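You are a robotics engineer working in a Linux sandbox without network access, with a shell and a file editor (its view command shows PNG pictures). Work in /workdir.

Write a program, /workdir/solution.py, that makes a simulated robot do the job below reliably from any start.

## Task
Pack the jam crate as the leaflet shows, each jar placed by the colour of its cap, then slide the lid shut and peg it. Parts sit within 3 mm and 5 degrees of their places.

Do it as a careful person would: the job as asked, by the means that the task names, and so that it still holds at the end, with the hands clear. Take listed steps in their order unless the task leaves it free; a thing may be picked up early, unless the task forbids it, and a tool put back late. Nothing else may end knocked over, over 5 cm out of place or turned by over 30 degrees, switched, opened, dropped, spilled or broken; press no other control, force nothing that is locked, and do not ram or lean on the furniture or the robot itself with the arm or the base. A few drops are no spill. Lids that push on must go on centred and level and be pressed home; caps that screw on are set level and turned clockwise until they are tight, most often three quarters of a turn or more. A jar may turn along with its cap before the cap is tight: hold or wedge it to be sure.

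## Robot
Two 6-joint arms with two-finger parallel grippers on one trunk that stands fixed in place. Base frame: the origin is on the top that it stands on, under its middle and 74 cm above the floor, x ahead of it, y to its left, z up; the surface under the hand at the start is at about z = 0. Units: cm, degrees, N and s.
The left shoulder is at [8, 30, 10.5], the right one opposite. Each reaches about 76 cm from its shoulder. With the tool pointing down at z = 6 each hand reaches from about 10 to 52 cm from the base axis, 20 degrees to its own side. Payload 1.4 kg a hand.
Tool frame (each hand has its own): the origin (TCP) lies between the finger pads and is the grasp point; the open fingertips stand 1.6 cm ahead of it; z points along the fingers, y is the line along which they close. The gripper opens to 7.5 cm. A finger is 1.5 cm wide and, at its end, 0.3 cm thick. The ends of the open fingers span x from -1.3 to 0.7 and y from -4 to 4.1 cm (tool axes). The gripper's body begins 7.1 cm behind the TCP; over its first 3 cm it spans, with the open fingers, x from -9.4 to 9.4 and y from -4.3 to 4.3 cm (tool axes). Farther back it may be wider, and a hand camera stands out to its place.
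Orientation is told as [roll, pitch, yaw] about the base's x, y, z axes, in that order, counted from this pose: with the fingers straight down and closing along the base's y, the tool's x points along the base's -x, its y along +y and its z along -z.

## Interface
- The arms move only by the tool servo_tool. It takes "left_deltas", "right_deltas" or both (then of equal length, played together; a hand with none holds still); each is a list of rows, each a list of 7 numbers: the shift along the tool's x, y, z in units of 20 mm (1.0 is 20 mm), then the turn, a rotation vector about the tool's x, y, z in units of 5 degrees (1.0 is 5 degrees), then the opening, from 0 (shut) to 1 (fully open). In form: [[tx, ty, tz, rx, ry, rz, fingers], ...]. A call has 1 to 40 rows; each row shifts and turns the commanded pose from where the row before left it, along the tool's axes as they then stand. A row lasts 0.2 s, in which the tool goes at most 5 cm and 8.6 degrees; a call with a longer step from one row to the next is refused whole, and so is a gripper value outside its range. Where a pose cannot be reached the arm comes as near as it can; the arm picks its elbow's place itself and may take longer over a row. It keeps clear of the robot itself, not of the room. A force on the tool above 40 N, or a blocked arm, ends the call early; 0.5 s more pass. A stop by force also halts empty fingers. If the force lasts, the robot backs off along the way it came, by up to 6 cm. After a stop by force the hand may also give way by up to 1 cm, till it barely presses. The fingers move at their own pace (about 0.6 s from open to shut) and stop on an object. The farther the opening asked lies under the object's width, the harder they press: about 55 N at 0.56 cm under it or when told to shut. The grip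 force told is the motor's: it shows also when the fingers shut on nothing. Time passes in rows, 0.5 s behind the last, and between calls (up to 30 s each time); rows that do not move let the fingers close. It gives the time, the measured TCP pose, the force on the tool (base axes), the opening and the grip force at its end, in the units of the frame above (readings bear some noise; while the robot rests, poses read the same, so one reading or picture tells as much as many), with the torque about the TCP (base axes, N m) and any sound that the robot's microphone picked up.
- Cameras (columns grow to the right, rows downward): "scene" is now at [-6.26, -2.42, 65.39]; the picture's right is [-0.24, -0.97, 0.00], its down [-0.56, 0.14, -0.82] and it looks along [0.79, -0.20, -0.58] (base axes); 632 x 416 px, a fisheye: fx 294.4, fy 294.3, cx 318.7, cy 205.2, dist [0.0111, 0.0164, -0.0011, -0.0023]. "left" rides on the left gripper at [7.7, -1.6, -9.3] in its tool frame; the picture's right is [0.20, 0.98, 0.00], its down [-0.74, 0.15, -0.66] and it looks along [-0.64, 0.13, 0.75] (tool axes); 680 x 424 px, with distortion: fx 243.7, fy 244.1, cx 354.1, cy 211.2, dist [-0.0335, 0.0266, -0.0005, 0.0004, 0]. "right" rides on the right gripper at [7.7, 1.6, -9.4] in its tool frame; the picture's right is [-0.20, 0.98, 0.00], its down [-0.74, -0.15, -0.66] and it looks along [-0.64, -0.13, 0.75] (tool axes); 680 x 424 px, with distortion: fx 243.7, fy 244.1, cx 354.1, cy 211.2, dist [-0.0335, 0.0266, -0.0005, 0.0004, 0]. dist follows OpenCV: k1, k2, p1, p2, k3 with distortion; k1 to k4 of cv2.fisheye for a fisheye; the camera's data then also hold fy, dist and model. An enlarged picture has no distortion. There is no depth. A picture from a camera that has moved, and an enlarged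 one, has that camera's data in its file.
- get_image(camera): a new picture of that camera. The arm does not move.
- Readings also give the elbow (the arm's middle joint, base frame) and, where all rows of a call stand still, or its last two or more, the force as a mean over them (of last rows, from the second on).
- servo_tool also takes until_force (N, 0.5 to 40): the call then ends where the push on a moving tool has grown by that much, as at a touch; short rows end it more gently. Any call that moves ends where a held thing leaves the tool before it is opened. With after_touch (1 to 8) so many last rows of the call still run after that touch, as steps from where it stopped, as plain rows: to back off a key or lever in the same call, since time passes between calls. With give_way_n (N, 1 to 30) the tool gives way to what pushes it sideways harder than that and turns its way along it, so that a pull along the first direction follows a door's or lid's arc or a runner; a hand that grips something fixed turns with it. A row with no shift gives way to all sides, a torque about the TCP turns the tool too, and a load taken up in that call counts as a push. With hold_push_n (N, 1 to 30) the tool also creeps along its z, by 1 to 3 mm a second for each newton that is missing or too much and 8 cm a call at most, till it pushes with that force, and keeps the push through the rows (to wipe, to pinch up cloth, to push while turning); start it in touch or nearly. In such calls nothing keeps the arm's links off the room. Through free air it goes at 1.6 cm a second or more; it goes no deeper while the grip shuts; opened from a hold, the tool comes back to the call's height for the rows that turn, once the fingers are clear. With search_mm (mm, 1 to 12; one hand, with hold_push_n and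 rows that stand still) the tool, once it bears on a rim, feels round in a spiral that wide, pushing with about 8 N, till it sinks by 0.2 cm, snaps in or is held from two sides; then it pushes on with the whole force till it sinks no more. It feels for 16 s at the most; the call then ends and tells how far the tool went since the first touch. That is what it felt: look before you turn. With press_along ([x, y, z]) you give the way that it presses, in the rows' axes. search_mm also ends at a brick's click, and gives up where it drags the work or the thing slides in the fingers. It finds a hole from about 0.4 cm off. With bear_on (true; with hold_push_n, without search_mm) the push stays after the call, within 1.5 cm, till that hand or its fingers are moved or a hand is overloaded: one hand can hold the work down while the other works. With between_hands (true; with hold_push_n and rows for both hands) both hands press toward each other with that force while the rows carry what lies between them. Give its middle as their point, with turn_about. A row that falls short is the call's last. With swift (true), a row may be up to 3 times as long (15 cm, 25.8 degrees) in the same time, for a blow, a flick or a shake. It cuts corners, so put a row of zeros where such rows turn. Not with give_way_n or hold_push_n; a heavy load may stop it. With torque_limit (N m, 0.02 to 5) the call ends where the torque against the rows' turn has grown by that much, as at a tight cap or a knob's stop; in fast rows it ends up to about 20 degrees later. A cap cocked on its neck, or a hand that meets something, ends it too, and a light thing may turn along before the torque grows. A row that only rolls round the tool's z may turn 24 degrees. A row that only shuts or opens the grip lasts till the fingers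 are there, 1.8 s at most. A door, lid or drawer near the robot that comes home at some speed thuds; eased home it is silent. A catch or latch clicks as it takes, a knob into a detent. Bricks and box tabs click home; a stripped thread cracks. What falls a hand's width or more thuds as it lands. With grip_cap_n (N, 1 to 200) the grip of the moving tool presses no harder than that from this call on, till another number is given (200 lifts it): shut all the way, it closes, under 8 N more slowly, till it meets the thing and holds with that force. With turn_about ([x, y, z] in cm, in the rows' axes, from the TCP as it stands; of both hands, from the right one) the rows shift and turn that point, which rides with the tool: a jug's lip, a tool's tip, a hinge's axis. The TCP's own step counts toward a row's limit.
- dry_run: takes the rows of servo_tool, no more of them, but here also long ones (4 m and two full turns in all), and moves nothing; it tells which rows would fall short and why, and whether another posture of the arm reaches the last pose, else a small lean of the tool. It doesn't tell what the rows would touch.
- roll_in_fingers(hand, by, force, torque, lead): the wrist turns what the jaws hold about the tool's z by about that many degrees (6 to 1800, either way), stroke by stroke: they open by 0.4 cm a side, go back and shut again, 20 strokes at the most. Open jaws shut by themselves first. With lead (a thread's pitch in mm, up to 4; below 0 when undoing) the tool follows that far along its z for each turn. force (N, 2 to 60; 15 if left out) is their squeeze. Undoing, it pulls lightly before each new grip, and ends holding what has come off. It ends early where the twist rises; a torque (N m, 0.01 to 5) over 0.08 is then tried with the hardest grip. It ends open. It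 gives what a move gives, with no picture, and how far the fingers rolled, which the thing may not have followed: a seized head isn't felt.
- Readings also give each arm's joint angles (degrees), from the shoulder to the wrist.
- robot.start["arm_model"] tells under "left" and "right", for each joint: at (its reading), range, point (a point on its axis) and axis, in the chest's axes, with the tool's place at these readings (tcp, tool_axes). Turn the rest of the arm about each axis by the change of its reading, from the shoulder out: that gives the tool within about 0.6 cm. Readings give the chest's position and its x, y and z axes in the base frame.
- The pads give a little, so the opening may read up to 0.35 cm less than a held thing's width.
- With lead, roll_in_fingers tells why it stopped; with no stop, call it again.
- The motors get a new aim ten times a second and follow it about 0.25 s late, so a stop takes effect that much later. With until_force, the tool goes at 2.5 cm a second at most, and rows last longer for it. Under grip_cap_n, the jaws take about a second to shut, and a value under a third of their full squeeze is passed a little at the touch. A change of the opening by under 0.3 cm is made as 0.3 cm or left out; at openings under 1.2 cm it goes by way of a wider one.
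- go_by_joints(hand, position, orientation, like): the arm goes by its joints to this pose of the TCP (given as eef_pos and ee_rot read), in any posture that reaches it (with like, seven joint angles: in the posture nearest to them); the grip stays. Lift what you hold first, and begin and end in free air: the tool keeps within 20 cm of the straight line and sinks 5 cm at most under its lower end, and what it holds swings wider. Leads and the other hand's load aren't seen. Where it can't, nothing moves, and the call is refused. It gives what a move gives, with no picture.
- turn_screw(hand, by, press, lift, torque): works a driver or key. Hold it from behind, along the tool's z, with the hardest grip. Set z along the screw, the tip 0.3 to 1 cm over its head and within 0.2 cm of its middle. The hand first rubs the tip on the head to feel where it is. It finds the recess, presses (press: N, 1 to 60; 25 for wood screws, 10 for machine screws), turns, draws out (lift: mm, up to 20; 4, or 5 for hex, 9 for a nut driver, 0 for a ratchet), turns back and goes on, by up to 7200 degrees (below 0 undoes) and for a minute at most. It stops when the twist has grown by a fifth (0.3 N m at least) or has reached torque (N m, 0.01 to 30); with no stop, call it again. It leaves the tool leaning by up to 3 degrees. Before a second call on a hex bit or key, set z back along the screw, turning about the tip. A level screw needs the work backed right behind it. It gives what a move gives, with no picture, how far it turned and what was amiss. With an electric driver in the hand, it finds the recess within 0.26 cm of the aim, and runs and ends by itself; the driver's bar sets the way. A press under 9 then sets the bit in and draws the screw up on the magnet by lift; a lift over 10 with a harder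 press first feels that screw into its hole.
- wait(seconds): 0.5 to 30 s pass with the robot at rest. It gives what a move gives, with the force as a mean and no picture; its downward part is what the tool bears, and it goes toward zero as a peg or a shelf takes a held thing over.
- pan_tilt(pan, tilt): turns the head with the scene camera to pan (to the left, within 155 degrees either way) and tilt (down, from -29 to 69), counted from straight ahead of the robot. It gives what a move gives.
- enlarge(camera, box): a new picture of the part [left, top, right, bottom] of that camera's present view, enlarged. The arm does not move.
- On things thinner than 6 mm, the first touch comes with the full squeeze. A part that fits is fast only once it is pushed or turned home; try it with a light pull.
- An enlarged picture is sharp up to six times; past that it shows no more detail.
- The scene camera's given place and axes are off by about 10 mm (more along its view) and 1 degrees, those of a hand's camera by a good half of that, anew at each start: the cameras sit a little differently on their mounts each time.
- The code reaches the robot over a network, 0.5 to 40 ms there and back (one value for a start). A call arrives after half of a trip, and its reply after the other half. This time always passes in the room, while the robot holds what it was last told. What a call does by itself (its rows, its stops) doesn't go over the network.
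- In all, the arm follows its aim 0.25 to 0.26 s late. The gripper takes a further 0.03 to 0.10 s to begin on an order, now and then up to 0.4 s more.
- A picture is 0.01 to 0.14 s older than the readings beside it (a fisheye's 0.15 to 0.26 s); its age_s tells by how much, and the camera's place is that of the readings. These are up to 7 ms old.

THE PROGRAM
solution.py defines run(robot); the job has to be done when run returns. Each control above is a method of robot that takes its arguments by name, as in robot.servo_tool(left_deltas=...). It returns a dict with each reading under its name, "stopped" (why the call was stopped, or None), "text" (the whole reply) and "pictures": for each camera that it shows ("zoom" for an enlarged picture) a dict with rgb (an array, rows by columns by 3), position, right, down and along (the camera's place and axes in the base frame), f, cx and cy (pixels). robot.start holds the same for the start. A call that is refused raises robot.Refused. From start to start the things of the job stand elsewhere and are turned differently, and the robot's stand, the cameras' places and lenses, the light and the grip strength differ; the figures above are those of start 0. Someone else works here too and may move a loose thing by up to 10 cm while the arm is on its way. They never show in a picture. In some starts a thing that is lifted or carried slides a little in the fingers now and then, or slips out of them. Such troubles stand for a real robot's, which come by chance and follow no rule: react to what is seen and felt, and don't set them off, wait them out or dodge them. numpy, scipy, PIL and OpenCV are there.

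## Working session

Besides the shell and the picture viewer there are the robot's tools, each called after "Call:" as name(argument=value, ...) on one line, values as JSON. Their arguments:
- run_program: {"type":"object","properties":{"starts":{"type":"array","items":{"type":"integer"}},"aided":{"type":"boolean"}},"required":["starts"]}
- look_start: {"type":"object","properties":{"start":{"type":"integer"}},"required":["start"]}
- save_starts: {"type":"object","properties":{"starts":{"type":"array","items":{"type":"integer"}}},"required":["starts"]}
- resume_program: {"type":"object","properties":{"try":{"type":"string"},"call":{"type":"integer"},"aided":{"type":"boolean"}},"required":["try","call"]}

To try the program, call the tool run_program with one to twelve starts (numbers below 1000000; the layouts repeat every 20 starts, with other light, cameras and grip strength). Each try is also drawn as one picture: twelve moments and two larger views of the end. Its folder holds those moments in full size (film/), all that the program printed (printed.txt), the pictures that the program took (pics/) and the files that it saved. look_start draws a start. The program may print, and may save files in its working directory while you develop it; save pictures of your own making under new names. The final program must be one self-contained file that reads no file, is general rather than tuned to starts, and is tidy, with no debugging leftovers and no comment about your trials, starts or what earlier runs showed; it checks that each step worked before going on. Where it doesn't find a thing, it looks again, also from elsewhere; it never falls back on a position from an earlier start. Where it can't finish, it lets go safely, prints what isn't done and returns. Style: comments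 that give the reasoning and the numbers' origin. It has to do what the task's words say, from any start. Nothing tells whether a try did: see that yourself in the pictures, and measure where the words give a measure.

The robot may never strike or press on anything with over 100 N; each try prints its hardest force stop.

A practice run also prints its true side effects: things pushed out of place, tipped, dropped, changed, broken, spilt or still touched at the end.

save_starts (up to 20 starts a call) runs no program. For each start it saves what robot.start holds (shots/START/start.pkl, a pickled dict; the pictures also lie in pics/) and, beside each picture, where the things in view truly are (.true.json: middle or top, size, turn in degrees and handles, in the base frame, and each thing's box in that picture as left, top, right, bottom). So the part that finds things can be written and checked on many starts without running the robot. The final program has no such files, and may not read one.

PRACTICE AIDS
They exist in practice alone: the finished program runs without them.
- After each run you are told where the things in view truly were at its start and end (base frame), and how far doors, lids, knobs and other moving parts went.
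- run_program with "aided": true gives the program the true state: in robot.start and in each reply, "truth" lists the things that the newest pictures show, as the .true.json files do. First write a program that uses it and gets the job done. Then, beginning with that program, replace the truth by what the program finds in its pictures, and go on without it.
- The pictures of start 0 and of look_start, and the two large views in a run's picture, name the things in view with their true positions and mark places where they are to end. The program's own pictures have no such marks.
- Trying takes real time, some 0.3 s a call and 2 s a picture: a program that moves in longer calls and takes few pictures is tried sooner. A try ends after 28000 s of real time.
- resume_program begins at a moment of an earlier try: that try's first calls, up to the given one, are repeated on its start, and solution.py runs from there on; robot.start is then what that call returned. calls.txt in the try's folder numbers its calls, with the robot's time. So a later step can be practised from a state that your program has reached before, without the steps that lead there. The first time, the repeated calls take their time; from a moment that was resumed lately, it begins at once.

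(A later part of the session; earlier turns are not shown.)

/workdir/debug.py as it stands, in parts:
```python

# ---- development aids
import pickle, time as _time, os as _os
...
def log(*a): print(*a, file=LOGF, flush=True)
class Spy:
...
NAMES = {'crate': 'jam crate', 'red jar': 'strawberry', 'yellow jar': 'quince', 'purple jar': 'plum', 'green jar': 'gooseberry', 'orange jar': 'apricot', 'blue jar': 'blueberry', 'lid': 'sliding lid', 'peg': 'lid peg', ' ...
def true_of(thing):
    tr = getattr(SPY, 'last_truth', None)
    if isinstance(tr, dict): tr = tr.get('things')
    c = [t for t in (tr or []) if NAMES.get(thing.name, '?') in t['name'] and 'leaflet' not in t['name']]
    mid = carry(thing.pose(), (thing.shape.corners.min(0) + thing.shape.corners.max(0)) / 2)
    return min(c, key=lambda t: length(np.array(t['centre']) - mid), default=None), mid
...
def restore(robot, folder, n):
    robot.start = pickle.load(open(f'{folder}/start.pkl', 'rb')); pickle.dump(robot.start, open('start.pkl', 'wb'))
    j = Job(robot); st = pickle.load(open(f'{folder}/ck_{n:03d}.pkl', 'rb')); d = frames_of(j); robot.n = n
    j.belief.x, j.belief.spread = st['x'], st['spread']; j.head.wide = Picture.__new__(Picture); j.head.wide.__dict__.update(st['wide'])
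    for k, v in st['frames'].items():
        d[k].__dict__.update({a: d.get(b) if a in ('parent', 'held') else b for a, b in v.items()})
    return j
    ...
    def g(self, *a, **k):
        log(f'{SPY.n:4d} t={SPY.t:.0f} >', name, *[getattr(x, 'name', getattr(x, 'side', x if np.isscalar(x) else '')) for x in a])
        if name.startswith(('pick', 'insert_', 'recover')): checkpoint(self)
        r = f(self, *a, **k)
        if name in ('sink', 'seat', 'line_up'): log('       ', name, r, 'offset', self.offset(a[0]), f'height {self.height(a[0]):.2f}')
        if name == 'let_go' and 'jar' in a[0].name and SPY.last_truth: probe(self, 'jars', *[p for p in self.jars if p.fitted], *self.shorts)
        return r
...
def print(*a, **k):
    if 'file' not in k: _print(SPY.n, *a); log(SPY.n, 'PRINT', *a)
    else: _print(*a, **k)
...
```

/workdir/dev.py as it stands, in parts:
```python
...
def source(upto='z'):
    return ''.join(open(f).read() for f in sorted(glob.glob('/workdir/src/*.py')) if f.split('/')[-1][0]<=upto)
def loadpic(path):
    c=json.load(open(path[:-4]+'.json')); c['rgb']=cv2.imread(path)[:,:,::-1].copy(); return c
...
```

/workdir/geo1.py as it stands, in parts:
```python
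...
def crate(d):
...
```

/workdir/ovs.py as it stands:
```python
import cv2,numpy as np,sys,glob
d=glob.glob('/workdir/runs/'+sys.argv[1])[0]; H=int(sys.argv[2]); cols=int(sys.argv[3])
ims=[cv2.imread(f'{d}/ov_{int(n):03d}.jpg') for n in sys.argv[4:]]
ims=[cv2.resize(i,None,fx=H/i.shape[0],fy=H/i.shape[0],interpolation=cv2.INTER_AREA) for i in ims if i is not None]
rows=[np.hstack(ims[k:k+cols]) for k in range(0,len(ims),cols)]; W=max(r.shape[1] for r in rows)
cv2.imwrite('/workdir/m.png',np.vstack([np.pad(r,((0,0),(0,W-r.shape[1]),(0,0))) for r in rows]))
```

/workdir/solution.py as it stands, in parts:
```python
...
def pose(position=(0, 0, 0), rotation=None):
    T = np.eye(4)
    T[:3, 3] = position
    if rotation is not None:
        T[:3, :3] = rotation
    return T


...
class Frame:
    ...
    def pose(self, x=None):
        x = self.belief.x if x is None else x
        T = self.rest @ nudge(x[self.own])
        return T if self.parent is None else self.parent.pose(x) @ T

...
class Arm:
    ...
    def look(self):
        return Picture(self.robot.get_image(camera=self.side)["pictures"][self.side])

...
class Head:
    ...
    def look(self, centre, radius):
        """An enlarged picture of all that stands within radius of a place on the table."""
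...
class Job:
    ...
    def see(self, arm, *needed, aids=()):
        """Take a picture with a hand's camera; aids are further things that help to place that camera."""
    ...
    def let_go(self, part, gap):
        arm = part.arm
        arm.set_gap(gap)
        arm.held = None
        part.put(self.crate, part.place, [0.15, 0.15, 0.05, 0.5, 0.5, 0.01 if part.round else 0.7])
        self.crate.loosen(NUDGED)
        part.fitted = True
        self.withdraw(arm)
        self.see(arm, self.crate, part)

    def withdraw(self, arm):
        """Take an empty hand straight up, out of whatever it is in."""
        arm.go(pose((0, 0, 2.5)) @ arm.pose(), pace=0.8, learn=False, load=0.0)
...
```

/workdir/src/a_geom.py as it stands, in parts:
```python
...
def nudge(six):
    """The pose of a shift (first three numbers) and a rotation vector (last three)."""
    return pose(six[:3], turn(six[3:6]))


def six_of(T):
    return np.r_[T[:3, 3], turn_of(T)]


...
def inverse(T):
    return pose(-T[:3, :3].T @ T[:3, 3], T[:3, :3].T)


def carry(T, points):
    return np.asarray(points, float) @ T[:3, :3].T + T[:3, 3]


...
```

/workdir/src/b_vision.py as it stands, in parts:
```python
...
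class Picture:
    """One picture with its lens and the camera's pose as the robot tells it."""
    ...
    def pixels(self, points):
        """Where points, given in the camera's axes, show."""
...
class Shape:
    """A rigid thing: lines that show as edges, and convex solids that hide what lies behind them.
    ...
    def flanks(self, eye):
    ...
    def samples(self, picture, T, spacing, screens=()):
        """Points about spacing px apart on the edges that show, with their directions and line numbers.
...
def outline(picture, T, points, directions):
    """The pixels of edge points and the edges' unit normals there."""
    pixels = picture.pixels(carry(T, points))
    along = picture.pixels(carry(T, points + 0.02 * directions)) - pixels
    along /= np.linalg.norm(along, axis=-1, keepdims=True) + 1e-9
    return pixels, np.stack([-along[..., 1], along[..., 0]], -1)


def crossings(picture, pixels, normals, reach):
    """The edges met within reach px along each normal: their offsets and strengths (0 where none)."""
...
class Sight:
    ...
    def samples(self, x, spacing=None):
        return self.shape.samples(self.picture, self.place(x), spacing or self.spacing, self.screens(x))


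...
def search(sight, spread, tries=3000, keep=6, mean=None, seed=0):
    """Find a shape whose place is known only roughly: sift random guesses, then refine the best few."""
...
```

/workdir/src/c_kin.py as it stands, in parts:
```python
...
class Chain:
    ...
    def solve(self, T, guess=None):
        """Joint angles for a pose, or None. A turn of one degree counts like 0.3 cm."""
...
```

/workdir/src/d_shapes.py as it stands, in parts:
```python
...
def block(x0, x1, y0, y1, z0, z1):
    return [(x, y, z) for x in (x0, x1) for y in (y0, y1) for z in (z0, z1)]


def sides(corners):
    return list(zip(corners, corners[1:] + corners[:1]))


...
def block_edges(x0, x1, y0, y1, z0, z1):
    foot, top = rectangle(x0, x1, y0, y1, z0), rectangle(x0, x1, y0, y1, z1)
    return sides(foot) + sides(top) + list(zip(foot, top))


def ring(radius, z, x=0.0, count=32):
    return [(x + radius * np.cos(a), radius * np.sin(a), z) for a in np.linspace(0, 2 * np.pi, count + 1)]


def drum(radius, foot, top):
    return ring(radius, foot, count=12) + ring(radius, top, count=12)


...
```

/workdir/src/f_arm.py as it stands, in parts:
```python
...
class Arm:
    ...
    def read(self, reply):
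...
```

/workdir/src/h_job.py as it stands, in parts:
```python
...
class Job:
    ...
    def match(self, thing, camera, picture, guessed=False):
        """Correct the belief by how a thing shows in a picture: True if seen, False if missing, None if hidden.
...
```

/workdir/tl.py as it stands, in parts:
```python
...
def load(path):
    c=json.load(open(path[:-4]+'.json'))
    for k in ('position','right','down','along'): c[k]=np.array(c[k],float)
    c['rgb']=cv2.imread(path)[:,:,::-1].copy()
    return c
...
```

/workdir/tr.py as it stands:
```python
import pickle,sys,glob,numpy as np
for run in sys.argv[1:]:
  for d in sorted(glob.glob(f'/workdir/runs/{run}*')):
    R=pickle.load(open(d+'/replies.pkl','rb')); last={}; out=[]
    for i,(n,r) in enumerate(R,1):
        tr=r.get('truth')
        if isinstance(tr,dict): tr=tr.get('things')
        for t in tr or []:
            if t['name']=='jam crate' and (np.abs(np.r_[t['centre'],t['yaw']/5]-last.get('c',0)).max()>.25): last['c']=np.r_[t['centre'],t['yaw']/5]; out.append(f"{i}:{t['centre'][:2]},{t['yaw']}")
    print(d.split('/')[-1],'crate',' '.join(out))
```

```bash
cd /workdir
python3 tr.py 018_start[4689] 018_start10 | cut -c1-200
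cat > col.py <<'E'
import pickle,glob,json,cv2,numpy as np,sys
src=''.join(open(f).read() for f in sorted(glob.glob('/workdir/src/*.py'))); exec(src)
np.set_printoptions(precision=2,suppress=True,linewidth=200)
rows={}
for d in sorted(glob.glob('runs/01[78]*')):
    n=[int(l.split()[0]) for l in open(d+'/log.txt') if 'fit red jar' in l][0]
    im=cv2.imread(f'{d}/ov_{n:03d}.jpg') 
    if im is None: continue
    rows[d]=cv2.resize(im,(300,300),interpolation=cv2.INTER_AREA)
ims=list(rows.values()); ims+=[ims[0]*0]*(10-len(ims))
cv2.imwrite('m.png',np.vstack([np.hstack(ims[:5]),np.hstack(ims[5:10])])); print(list(rows))
E
python3 col.py
python3 - <<'E'
import re,glob,collections,numpy as np
S=collections.defaultdict(list)
for d in sorted(glob.glob('/workdir/runs/01[78]*')):
    if d.endswith('018_start0'): continue
    stage='';k=0;last=None;cur=''
    for l in open(d+'/log.txt'):
        m=re.search(r'> (\w+) ?(\w*)',l)
        if m and m[1] in('pick','bring','let_go','survey','bring_crate'): stage=m[1];k=0;cur=m[2]
        m=re.match(r'\s*(\d+) fit (.*?) +share (\S+) n +(\d+) odd +(\S+)',l)
        if m and 'LOOSE' not in l and int(m[4])>11 and stage!='survey':
            name=m[2]
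            if name.startswith(cur) and cur: k+=1; key=(stage,k if stage=='pick' else 0,'jar' if 'jar' in name else name[:5])
            else: key=(stage,-1,'jar' if 'jar' in name else name[:5])
            S[key].append((float(m[3]),int(m[4]),float(m[5])))
for k,v in sorted(S.items()):
    v=np.array(v); print(k,len(v),'share',np.percentile(v[:,0],[0,10,50]).round(2),'n',np.percentile(v[:,1],[0,50]),'odd',np.percentile(v[:,2],[50,90,100]).round(0))
E
```

```text
018_start4 crate 1:[32.8, 0.9],9.0 22:[23.1, 1.8],-88.0 298:[23.1, 1.5],-88.0
018_start6 crate 1:[34.6, 0.9],166.0 22:[23.5, 3.5],-91.0
018_start8 crate 1:[32.9, 0.8],-23.0 22:[22.5, 3.0],-90.0
018_start9 crate 1:[35.2, 5.4],-168.0 22:[23.6, 3.2],-90.0
018_start10 crate 1:[33.5, 3.5],-90.0 32:[23.7, 3.9],-89.0 157:[23.9, 4.2],-90.0 200:[24.0, 3.9],-90.0
['runs/017_start1', 'runs/017_start2', 'runs/017_start5', 'runs/017_start7', 'runs/018_start0', 'runs/018_start4', 'runs/018_start6', 'runs/018_start8', 'runs/018_start9']
('', -1, 'finge') 18 share [0.95 0.96 0.99] n [80.  91.5] odd [ 4.  9. 14.]
('bring', -1, 'crate') 651 share [0.61 0.91 0.96] n [ 12. 449.] odd [ 1.  5. 22.]
('bring', 0, 'jar') 263 share [0.34 0.75 0.86] n [ 13. 142.] odd [ 1.  5. 54.]
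('bring', 0, 'lid') 70 share [0.8  0.83 0.92] n [ 47.  190.5] odd [ 3.  7. 24.]
('bring', 0, 'long ') 50 share [0.88 0.94 0.98] n [ 61. 119.] odd [ 2.  5. 26.]
('bring', 0, 'peg') 12 share [0.91 0.91 0.95] n [28.  29.5] odd [0. 2. 3.]
('bring', 0, 'short') 54 share [0.78 0.84 0.92] n [33. 59.] odd [0. 1. 4.]
('bring_crate', -1, 'crate') 45 share [0.81 0.88 0.93] n [410. 475.] odd [ 2.  9. 20.]
('let_go', -1, 'crate') 102 share [0.79 0.88 0.94] n [195. 427.] odd [ 1.  4. 22.]
('let_go', -1, 'lid') 6 share [0.86 0.86 0.88] n [182. 189.] odd [10. 24. 35.]
('let_go', 0, 'jar') 53 share [0.72 0.78 0.84] n [53. 84.] odd [3. 6. 9.]
('let_go', 0, 'lid') 6 share [0.88 0.88 0.9 ] n [76.  87.5] odd [3. 6. 8.]
('let_go', 0, 'long ') 9 share [0.95 0.95 0.98] n [70. 80.] odd [2. 8. 8.]
('let_go', 0, 'peg') 12 share [0.89 0.91 0.95] n [30.  44.5] odd [2. 5. 5.]
('let_go', 0, 'short') 18 share [0.78 0.91 0.96] n [36. 45.] odd [1. 3. 8.]
('pick', -1, 'crate') 14 share [0.81 0.92 0.97] n [ 33. 418.] odd [1. 3. 5.]
('pick', -1, 'jar') 114 share [0.71 0.79 0.88] n [17. 86.] odd [ 3.  6. 24.]
('pick', -1, 'lid') 27 share [0.82 0.85 0.92] n [ 99. 176.] odd [ 5. 21. 25.]
('pick', 1, 'jar') 55 share [0.79 0.84 0.91] n [109. 131.] odd [2. 4. 6.]
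('pick', 1, 'lid') 8 share [0.93 0.93 0.96] n [152.  156.5] odd [ 9. 14. 14.]
('pick', 1, 'long ') 9 share [0.92 0.94 0.97] n [ 78. 114.] odd [ 7. 10. 15.]
('pick', 1, 'peg') 6 share [0.8  0.82 0.84] n [34. 38.] odd [1. 2. 2.]
('pick', 1, 'short') 18 share [0.94 0.95 0.98] n [70.  76.5] odd [1. 5. 6.]
('pick', 2, 'jar') 55 share [0.78 0.83 0.88] n [118. 149.] odd [2. 4. 7.]
('pick', 2, 'lid') 8 share [0.89 0.91 0.92] n [178. 202.] odd [3. 7. 7.]
('pick', 2, 'long ') 9 share [0.9  0.91 0.92] n [111. 120.] odd [2. 4. 6.]
('pick', 2, 'peg') 6 share [0.83 0.84 0.88] n [42. 46.] odd [1. 1. 1.]
('pick', 2, 'short') 18 share [0.95 0.96 0.98] n [69.  76.5] odd [2. 4. 5.]
('pick', 3, 'jar') 55 share [0.77 0.79 0.86] n [130. 159.] odd [ 2.  7. 13.]
('pick', 3, 'lid') 8 share [0.85 0.87 0.9 ] n [241.  272.5] odd [2. 4. 7.]
('pick', 3, 'long ') 9 share [0.93 0.94 0.96] n [150. 175.] odd [ 4. 12. 32.]
('pick', 3, 'peg') 6 share [0.79 0.8  0.83] n [45. 49.] odd [1. 2. 2.]
('pick', 3, 'short') 18 share [0.87 0.9  0.93] n [72. 78.] odd [1. 3. 4.]
('pick', 4, 'jar') 54 share [0.7  0.76 0.84] n [132. 147.] odd [ 2.  5. 42.]
('pick', 4, 'lid') 8 share [0.8  0.81 0.84] n [219. 252.] odd [2. 3. 3.]
('pick', 4, 'long ') 9 share [0.87 0.92 0.96] n [114. 126.] odd [2. 6. 7.]
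('pick', 4, 'peg') 6 share [0.92 0.92 0.94] n [28. 29.] odd [2. 3. 3.]
('pick', 4, 'short') 18 share [0.93 0.95 0.98] n [53.  63.5] odd [1. 3. 4.]
('pick', 5, 'lid') 3 share [0.83 0.84 0.87] n [237. 273.] odd [0. 0. 0.]
('pick', 6, 'lid') 1 share [0.99 0.99 0.99] n [201. 201.] odd [8. 8. 8.]
('pick', 7, 'lid') 1 share [0.9 0.9 0.9] n [287. 287.] odd [0. 0. 0.]
('pick', 8, 'lid') 1 share [0.96 0.96 0.96] n [209. 209.] odd [20. 20. 20.]
('pick', 9, 'lid') 1 share [0.88 0.88 0.88] n [285. 285.] odd [2. 2. 2.]
('pick', 10, 'lid') 1 share [1. 1. 1.] n [195. 195.] odd [8. 8. 8.]
('pick', 11, 'lid') 1 share [0.89 0.89 0.89] n [280. 280.] odd [1. 1. 1.]
('pick', 12, 'lid') 1 share [1. 1. 1.] n [173. 173.] odd [2. 2. 2.]
('pick', 13, 'lid') 1 share [0.86 0.86 0.86] n [250. 250.] odd [4. 4. 4.]
('pick', 14, 'lid') 1 share [1. 1. 1.] n [119. 119.] odd [2. 2. 2.]
('pick', 15, 'lid') 1 share [0.9 0.9 0.9] n [189. 189.] odd [3. 3. 3.]
('pick', 16, 'lid') 1 share [1. 1. 1.] n [102. 102.] odd [4. 4. 4.]
('pick', 17, 'lid') 1 share [0.92 0.92 0.92] n [180. 180.] odd [7. 7. 7.]
('pick', 18, 'lid') 1 share [1. 1. 1.] n [49. 49.] odd [3. 3. 3.][ WARN:0@0.288] global loadsave.cpp:275 findDecoder imread_('runs/018_start10/ov_012.jpg'): can't open/read file: check file path/integrity
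```

View /workdir/m.png

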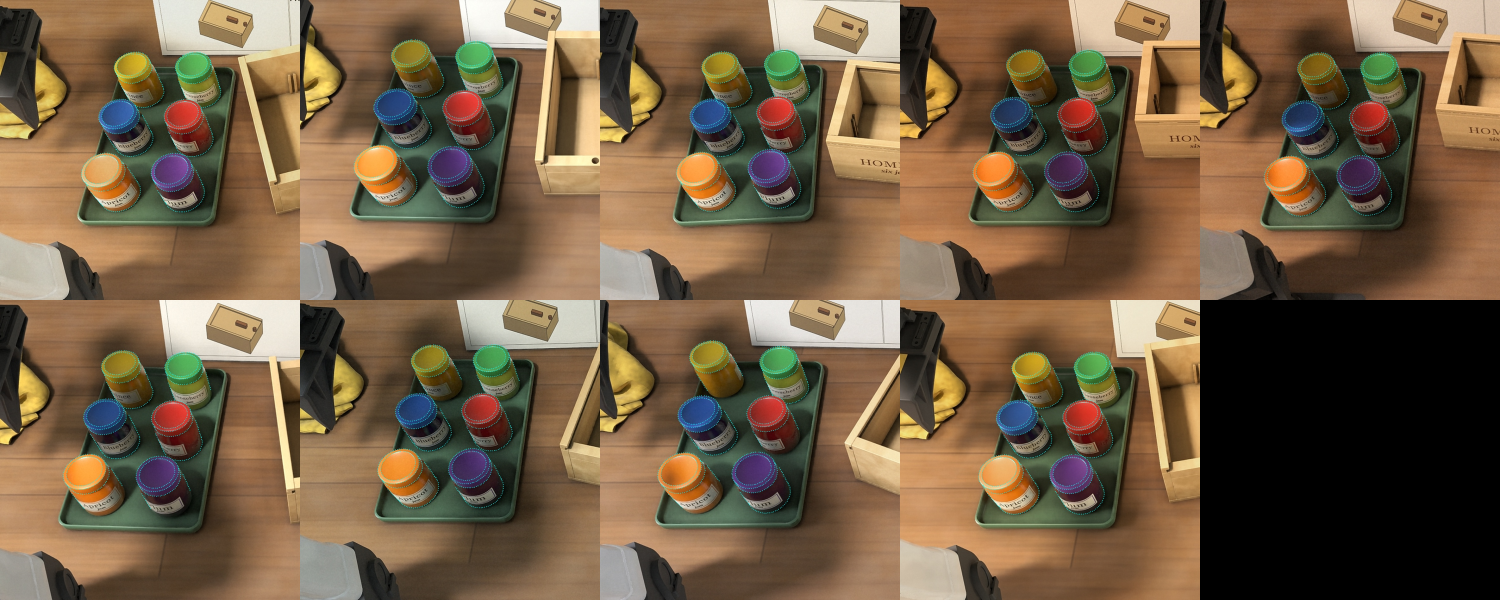

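```bash
cd /workdir && ls runs/018_start9/pics | head -12 | tr '\n' ' '; ls runs/018_start9/pics/*.png | wc -l; python3 - <<'E'
import pickle
R=pickle.load(open('/workdir/runs/018_start9/replies.pkl','rb')); print(sum(n in('get_image','enlarge') for n,_ in R),len(R))
E
tail -4 runs/018_start9/calls.txt | cut -c1-200; ls runs/018_start9/pics | tail -4; du -sh runs; df -h /workdir | tail -1; cat dimfit.py dev.py | head -70
```

```text
000_left.json 000_left.png 000_right.json 000_right.png 000_scene.json 000_scene.png 008_scene.json 008_scene.png 009_zoom.json 009_zoom.png 010_zoom.json 010_zoom.png 160
157 413
410 541.9 s servo_tool
411 541.9 s get_image
412 547.5 s servo_tool
413 547.5 s enlarge
453_right.json
453_right.png
455_zoom.json
455_zoom.png
2.3G	runs
/dev/vda        252G  4.2G   77G   6% /
from geo1 import *
def hide(p,zoom=False):
    a=cv2.GaussianBlur(p.rgb,(0,0),1.5).astype(float); m=((a.max(2)-a.min(2))<0.3*a.max(2))&(a.max(2)<110)
    if not zoom: m[:150]=0
    p.hidden=cv2.dilate(cv2.morphologyEx(m.astype(np.uint8),cv2.MORPH_OPEN,np.ones((3,3))),np.ones((9,9)))
def dimfit(groups,model,D,free,reaches=(6,4,3,2,2),pri=None):
    """groups: list of [pictures, T(object in first camera)]"""
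    D=dict(D); n=len(free)
    for reach in reaches:
        rows=[];rhs=[];ws=[]
        for g,(pics,T0) in enumerate(groups):
            for p in pics:
                Dp={**D,**getattr(p,'extra',{})}; E,B=model(Dp); S=Shape(E,B)
                dE=[(model({**Dp,k:D[k]+1e-3})[0]-E)/1e-3 for k in free]
                rel=inverse(p.told)@pics[0].told; T=rel@T0; z=max(1,p.focus[0]/400)
                P,Dr,num=S.samples(p,T,5)
                if len(P)==0: continue
                sh=np.linalg.norm(P-E[num,0],axis=1)/np.linalg.norm(E[num,1]-E[num,0],axis=1)
                u,nr=outline(p,T,P,Dr); off,st=crossings(p,u,nr,reach*z)
                like=np.minimum(st/.05,1.5)*np.exp(-.5*(off/(.5*reach*z))**2); b=like.argmax(1); r=np.arange(len(b))
                J=np.zeros((len(P),n+6*len(groups)))
                for i in range(n): J[:,i]=((p.pixels(carry(T,P+1e-3*(dE[i][num,0]*(1-sh[:,None])+dE[i][num,1]*sh[:,None])))-u)*nr).sum(1)/1e-3
                for i in range(6): J[:,n+6*g+i]=((p.pixels(carry(rel@nudge(1e-3*np.eye(6)[i])@T0,P))-u)*nr).sum(1)/1e-3
                rows.append(J/z**.5); rhs.append(off[r,b]/z**.5); ws.append(np.minimum(like[r,b],1))
        J=np.vstack(rows); y=np.concatenate(rhs); w=np.concatenate(ws); x=np.zeros(J.shape[1]); ww=w
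        pw=np.ones(len(x)); px=np.zeros(len(x))
        if pri:
            for g,G in enumerate(groups): pw[n+6*g:n+6*g+6]=pri[1]; px[n+6*g:n+6*g+6]=six_of(G[1]@inverse(pri[0][g]))
        for k in range(6):
            H=J.T@(J*ww[:,None])+np.diag(pw); x=np.linalg.solve(H,J.T@(ww*y)-pw*px); res=y-J@x; ww=w/(1+(res/max(.5,reach/4))**2)**2
        for i,k in enumerate(free): D[k]+=x[i]
        for g,G in enumerate(groups): G[1]=nudge(x[n+6*g:n+6*g+6])@G[1]
    sd=np.sqrt(np.diag(np.linalg.inv(H)))
    print({k:(round(float(D[k]),3),round(float(sd[i]),3)) for i,k in enumerate(free)},'rms',np.sqrt((ww*res**2).sum()/ww.sum()))
    return D
if __name__=='__main__':
    C=flat(27.9,1.6,0,176); D.update(xa=-9.3,xb=9.0,ze=7.9,zf=.6,zl=8.4); groups=[]
    E,B=crate(D)
    for ns in ((12,13,14),(22,23,24)):
        ps=[Picture(pic('004',n)) for n in ns]
        for i,p in enumerate(ps): hide(p,i>0)
        place=lambda x: inverse(ps[0].told@nudge(x))@C
        x,cov,sup=search(Sight(ps[0],Shape(E,B),place),np.diag([1.5]*3+[3.]*3)**2); groups.append([ps,place(x)]); print(x,sup)
    D=dimfit(groups,crate,D,'H wi xa xb ze zf zl W'.split(),(8,6,4,3,2,2,2))
    E,B=crate(D)
    mont([draw(p,inverse(p.told)@ps[0].told@T,E,B) for ps,T in groups for p in ps[1:]],2)
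    for ps,T in groups: print(six_of(inverse(ps[0].told)@C@inverse(T)))
    import pickle; pickle.dump([T for ps,T in groups],open('g.pkl','wb'))
import json, cv2, numpy as np, glob
np.set_printoptions(precision=2,suppress=True,linewidth=200)
def source(upto='z'):
    return ''.join(open(f).read() for f in sorted(glob.glob('/workdir/src/*.py')) if f.split('/')[-1][0]<=upto)
def loadpic(path):
    c=json.load(open(path[:-4]+'.json')); c['rgb']=cv2.imread(path)[:,:,::-1].copy(); return c
def pic(run,n,cam='*'):
    return loadpic(sorted(glob.glob(f'/workdir/runs/{run}*/pics/{n:03d}_{cam}.png'))[0])
```

```bash
cd /workdir && ls runs/018_start9 | grep -v '^ov_\|^ck_' | tr '\n' ' '; cp solution.py sol018.py
cat > replay.py <<'E'
"""Replay a recorded try with the very same program; dumps accepted fits. usage: replay.py SOLUTION RUNDIR"""
import sys,pickle,glob,os,numpy as np
from dev import loadpic
class Refused(Exception): pass
class Replay:
    Refused=Refused
    def __init__(s,d,at=0):
        s.start=pickle.load(open(d+'/start.pkl','rb')); s.R=pickle.load(open(d+'/replies.pkl','rb')); s.n=at
        P=[p for p in sorted(glob.glob(d+'/pics/*.png')) if '/000_' not in p]; s.P=dict(zip([i for i,(n,_) in enumerate(s.R) if n in('get_image','enlarge')],P))
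    def __getattr__(s,name):
        def call(**kw):
            if s.n>=len(s.R): raise EOFError
            n,r=s.R[s.n]; assert n==name,(s.n,n,name); r=dict(r)
            if s.n in s.P: s.path=s.P[s.n]; r['pictures']={s.path.split('_')[-1][:-4]:loadpic(s.path)}
            s.n+=1; return r
        return call
if __name__=='__main__':
    d=os.path.abspath(sys.argv[2]); src=open(sys.argv[1]).read(); src=src[:src.index('# ---- development aids')]
    G={}; exec(src,G); r=Replay(d); out=[]; F=G['Fit']; i0,a0=F.__init__,F.accept
    def ini(s,thing,camera,picture,screens,*a,**k): i0(s,thing,camera,picture,screens,*a,**k); s.scr=screens; picture.path=getattr(picture,'path',r.__dict__.get('path'))  ; s.path=picture.path
    def acc(s): a0(s); out.append((s.thing.name,r.n,s.path,s.pose,s.share,s.count,[(sh.solids,T,m) for sh,T,m in s.scr]))
    F.__init__,F.accept=ini,acc
    try: G['run'](r)
    except (EOFError,AssertionError) as e: print('ended',r.n,len(r.R),repr(e))
    pickle.dump(out,open(d+'/fits.pkl','wb')); print(d,len(out),r.n)
E
sed -i "s/def true_of/def true_of/" debug.py
python3 - <<'E'
s=open('/workdir/sol018.py').read()
# the probes took pictures too
s=s.replace('''        self.see(arm, self.crate, part)

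    def withdraw''','''        self.see(arm, self.crate, part)
        if "jar" in part.name: self.head.look(self.crate.pose()[:2, 3], 13)

    def withdraw''')
open('/workdir/sol018.py','w').write(s)
E
(python3 replay.py sol018.py runs/018_start9; python3 replay.py sol018.py runs/018_start4) & (python3 replay.py sol018.py runs/018_start8;  python3 replay.py sol018.py runs/018_start10); wait
```

```text
calls.txt film film.png lags.pkl log.txt pics printed.txt replies.pkl solution.py start.pkl /workdir/runs/018_start9 247 413
/workdir/runs/018_start8 247 408
/workdir/runs/018_start4 248 397
Trouble: the blue jar is not to be seen
/workdir/runs/018_start10 255 405
```

```bash
cd /workdir && cat > dims.py <<'E'
import pickle,glob,sys
from dev import *
exec(source('g'))
def load(name,every=1):
    out=[]
    for d in glob.glob('runs/018*/fits.pkl'):
        F=pickle.load(open(d,'rb'))
        for f in [f for f in F if name in f[0]][::every]:
            cr=[g for g in F if g[0]=='crate' and g[2]==f[2]]
            out.append(dict(p=Picture(loadpic(f[2])),T=f[3],scr=[(Shape([],s),T,m+.1) for s,T,m in f[6]],n=f[1],path=f[2],crate=cr[0] if cr else None))
    return out
def dimfit(V,model,D,free):
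    n=len(free)
    for reach in (4,3,2,2):
        S=model(D); dS=[model({**D,k:D[k]+1e-3}) for k in free]; H=np.eye(n)*1/.3**2; b=np.zeros(n); keep=[]; rs=[]
        for v in V:
            p,T=v['p'],v['T']; eye=inverse(T)[:3,3]
            P,Dr,num=S.samples(p,T,4,v['scr'])
            if len(P)<20: continue
            all0=np.vstack([S.dots,S.flanks(eye)]); idx=np.array([np.argmin(((all0[:,:3]-q)**2).sum(1)) for q in P])
            u,nr=outline(p,T,P,Dr); off,st=crossings(p,u,nr,reach)
            like=np.minimum(st/.05,1.5)*np.exp(-.5*(off/(.5*reach))**2); bb=like.argmax(1); r=np.arange(len(bb)); y=off[r,bb]; w=np.minimum(like[r,bb],1)/np.sqrt(1+np.bincount(num)[num]/4)
            J=[]
            for s in dS:
                a1=np.vstack([s.dots,s.flanks(eye)]); Q=np.array([ (lambda c:c[np.argmin(((c[:,:3]-q)**2).sum(1))])(a1[a1[:,6]==k]) for q,k in zip(P,num)])
                dq=Q[:,:3]-P; dq-=Dr*(dq*Dr).sum(1)[:,None]
                J.append(((p.pixels(carry(T,P+dq))-u)*nr).sum(1)/1e-3)
            J=np.array(J).T; J[np.abs(J)>200]=0
            K=np.stack([((p.pixels(carry(T@nudge(1e-3*e),P))-u)*nr).sum(1)/1e-3 for e in np.eye(6)],1)
            A=K.T@(K*w[:,None])+np.eye(6)*.5; Ai=np.linalg.inv(A); B=K.T@(J*w[:,None]); c=K.T@(w*y)
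            H+=J.T@(J*w[:,None])-B.T@Ai@B; b+=J.T@(w*y)-B.T@Ai@c; keep.append((v,Ai,B,c)); rs.append((w*y*y).sum()/w.sum())
        x=np.linalg.solve(H,b)
        for i,k in enumerate(free): D[k]+=x[i]
        for v,Ai,B,c in keep: v['T']=v['T']@nudge(Ai@(c-B@x))
        print({k:round(float(D[k]),3) for k in free},'rms',np.sqrt(np.mean(rs)).round(3))
    print('sd',np.sqrt(np.diag(np.linalg.inv(H))).round(3)); return D
def lid(D):
    X,Y,t=D['X'],D['Y'],D['t']
    def edge(z): return [(X,Y,z),(D['nl']-X,Y,z),(-X,Y-D['nw'],z),(-X,D['nw']-Y,z),(D['nl']-X,-Y,z),(X,-Y,z)]
    Hd=(D['h0'],D['h1'],-D['hy'],D['hy'],t,D['hz'])
    return Shape(sides(edge(0))+sides(edge(t))+block_edges(*Hd)+[ring(D['r'],t,D['hx'])],[edge(0)+edge(t),block(*Hd)])
if __name__=='__main__':
    V=load('lid'); print(len(V))
    D=dimfit(V,lid,dict(X=9.75,Y=6.4,t=.5,nl=.8,nw=.4,h0=.25,h1=5.25,hy=.78,hz=2.3,r=.45,hx=9.05),'Y t nl nw h0 h1 hy hz r hx'.split())
    for v in V:
        if v['crate'] is not None and v['crate'][5]>100 and '018_start9' in v['path']: print(v['n'],v['path'][-9:],six_of(inverse(v['crate'][3])@v['T']))
E
python3 dims.py
```

```text
97
{'Y': 6.396, 't': 0.487, 'nl': 0.82, 'nw': 0.429, 'h0': 0.319, 'h1': 5.253, 'hy': 0.761, 'hz': 2.262, 'r': 0.454, 'hx': 9.038} rms 0.685
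{'Y': 6.394, 't': 0.488, 'nl': 0.818, 'nw': 0.433, 'h0': 0.333, 'h1': 5.261, 'hy': 0.758, 'hz': 2.251, 'r': 0.456, 'hx': 9.036} rms 0.551
{'Y': 6.392, 't': 0.492, 'nl': 0.82, 'nw': 0.423, 'h0': 0.34, 'h1': 5.266, 'hy': 0.758, 'hz': 2.248, 'r': 0.458, 'hx': 9.035} rms 0.461
{'Y': 6.39, 't': 0.493, 'nl': 0.83, 'nw': 0.42, 'h0': 0.338, 'h1': 5.272, 'hy': 0.758, 'hz': 2.244, 'r': 0.459, 'hx': 9.034} rms 0.45
sd [0.01 0.01 0.03 0.02 0.01 0.01 0.   0.01 0.   0.  ]
357 _zoom.png [22.2  -0.25  9.87  0.15 -0.1  -0.63]
360 _zoom.png [20.97 -0.59  8.38  1.01 -0.79  0.18]
368 _zoom.png [18.62  0.08  7.9  -0.61 -0.27  0.26]
371 _zoom.png [14.17  0.    8.   -0.08 -0.19  0.05]
373 right.png [8.27 0.02 7.82 0.06 0.15 0.05]
374 _zoom.png [ 8.22 -0.01  8.    0.24 -0.06 -0.06]
376 right.png [ 1.72  0.01  7.85 -0.34  0.14  0.  ]
377 _zoom.png [ 1.7  -0.02  7.94 -0.51  0.21 -0.09]
379 right.png [ 0.71 -0.03  7.87  0.42 -1.01 -0.05]
380 _zoom.png [ 0.66 -0.24  8.13 -0.61 -0.31 -0.01]
384 right.png [ 0.94 -0.02  8.11  2.44 -1.22 -0.15]
413 _zoom.png [ 0.71 -0.1   7.93  2.61 -1.3   0.27]
```

```bash
cd /workdir && cat > dims2.py <<'E'
from dims import *
def div(cuts,top):
    def m(D):
        t,tall,half,lines=D['t'],D['tall'],D['half'],[]
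        cs=[c*D['cx'] for c in cuts]; a,b=(D['cz'],tall) if top else (0,D['cz'])
        for y in (t,-t):
            for z in (0,tall):
                oh=cs if (z>0)==top else ()
                c=D['c1'] if z>0 else D['c0']
                stops=[c-half]+[x+s for x in oh for s in(-D['m'],D['m'])]+[half-c]
                lines+=[((p,y,z),(q,y,z)) for p,q in zip(stops[::2],stops[1::2])]
            lines+=[((x,y,.35),(x,y,tall-.35)) for x in(half,-half)]
            lines+=[((x+s,y,a+.3),(x+s,y,b-.3)) for x in cs for s in(D['w'],-D['w'])]
        return Shape(lines,[block(-half,half,-t,t,0,tall)])
    return m
B=dict(t=.15,tall=5.2,cx=3.05,cz=2.6,c0=.35,c1=.35,m=.5,w=.2)
dimfit(load('long'),div((-1,1),True),dict(B,half=9),'t tall cx w'.split())
dimfit(load('short'),div((0,),False),dict(B,half=5.95),'t tall w'.split())
def jar(D):
    return Shape([ring(D['cap'],D['top']),ring(D['in'],D['zin']),ring(D['cap2'],D['cf']),ring(D['g2'],D['gz'])],[drum(2.6,0.1,4.8),drum(2.45,4.8,6.65)],[(D['g'],.3,4.6),(2.525,5.6,6.7)])
dimfit(load('jar',4),jar,{'cap':2.525,'top':6.7,'in':2.1,'zin':6.77,'cap2':2.525,'cf':5.6,'g2':2.725,'gz':.25,'g':2.725},'cap in zin cap2 cf g2 gz g'.split())
E
python3 dims2.py
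```

```text
{'t': 0.157, 'tall': 5.204, 'cx': 3.053, 'w': 0.149} rms 0.47
{'t': 0.157, 'tall': 5.215, 'cx': 3.053, 'w': 0.148} rms 0.418
{'t': 0.156, 'tall': 5.222, 'cx': 3.053, 'w': 0.148} rms 0.358
{'t': 0.155, 'tall': 5.222, 'cx': 3.053, 'w': 0.147} rms 0.356
sd [0.   0.05 0.01 0.01]
{'t': 0.152, 'tall': 5.423, 'w': 0.135} rms 0.551
{'t': 0.152, 'tall': 5.463, 'w': 0.111} rms 0.47
{'t': 0.152, 'tall': 5.507, 'w': 0.1} rms 0.381
{'t': 0.152, 'tall': 5.538, 'w': 0.096} rms 0.365
sd [0.   0.07 0.01]
{'cap': 2.514, 'in': 2.103, 'zin': 6.843, 'cap2': 2.525, 'cf': 5.671, 'g2': 2.731, 'gz': 0.371, 'g': 2.724} rms 0.877
{'cap': 2.511, 'in': 2.104, 'zin': 6.863, 'cap2': 2.532, 'cf': 5.694, 'g2': 2.738, 'gz': 0.405, 'g': 2.726} rms 0.709
{'cap': 2.511, 'in': 2.104, 'zin': 6.869, 'cap2': 2.535, 'cf': 5.706, 'g2': 2.736, 'gz': 0.418, 'g': 2.725} rms 0.568
{'cap': 2.511, 'in': 2.105, 'zin': 6.875, 'cap2': 2.539, 'cf': 5.718, 'g2': 2.736, 'gz': 0.432, 'g': 2.724} rms 0.55
sd [0.01 0.01 0.01 0.01 0.01 0.01 0.02 0.01]
```

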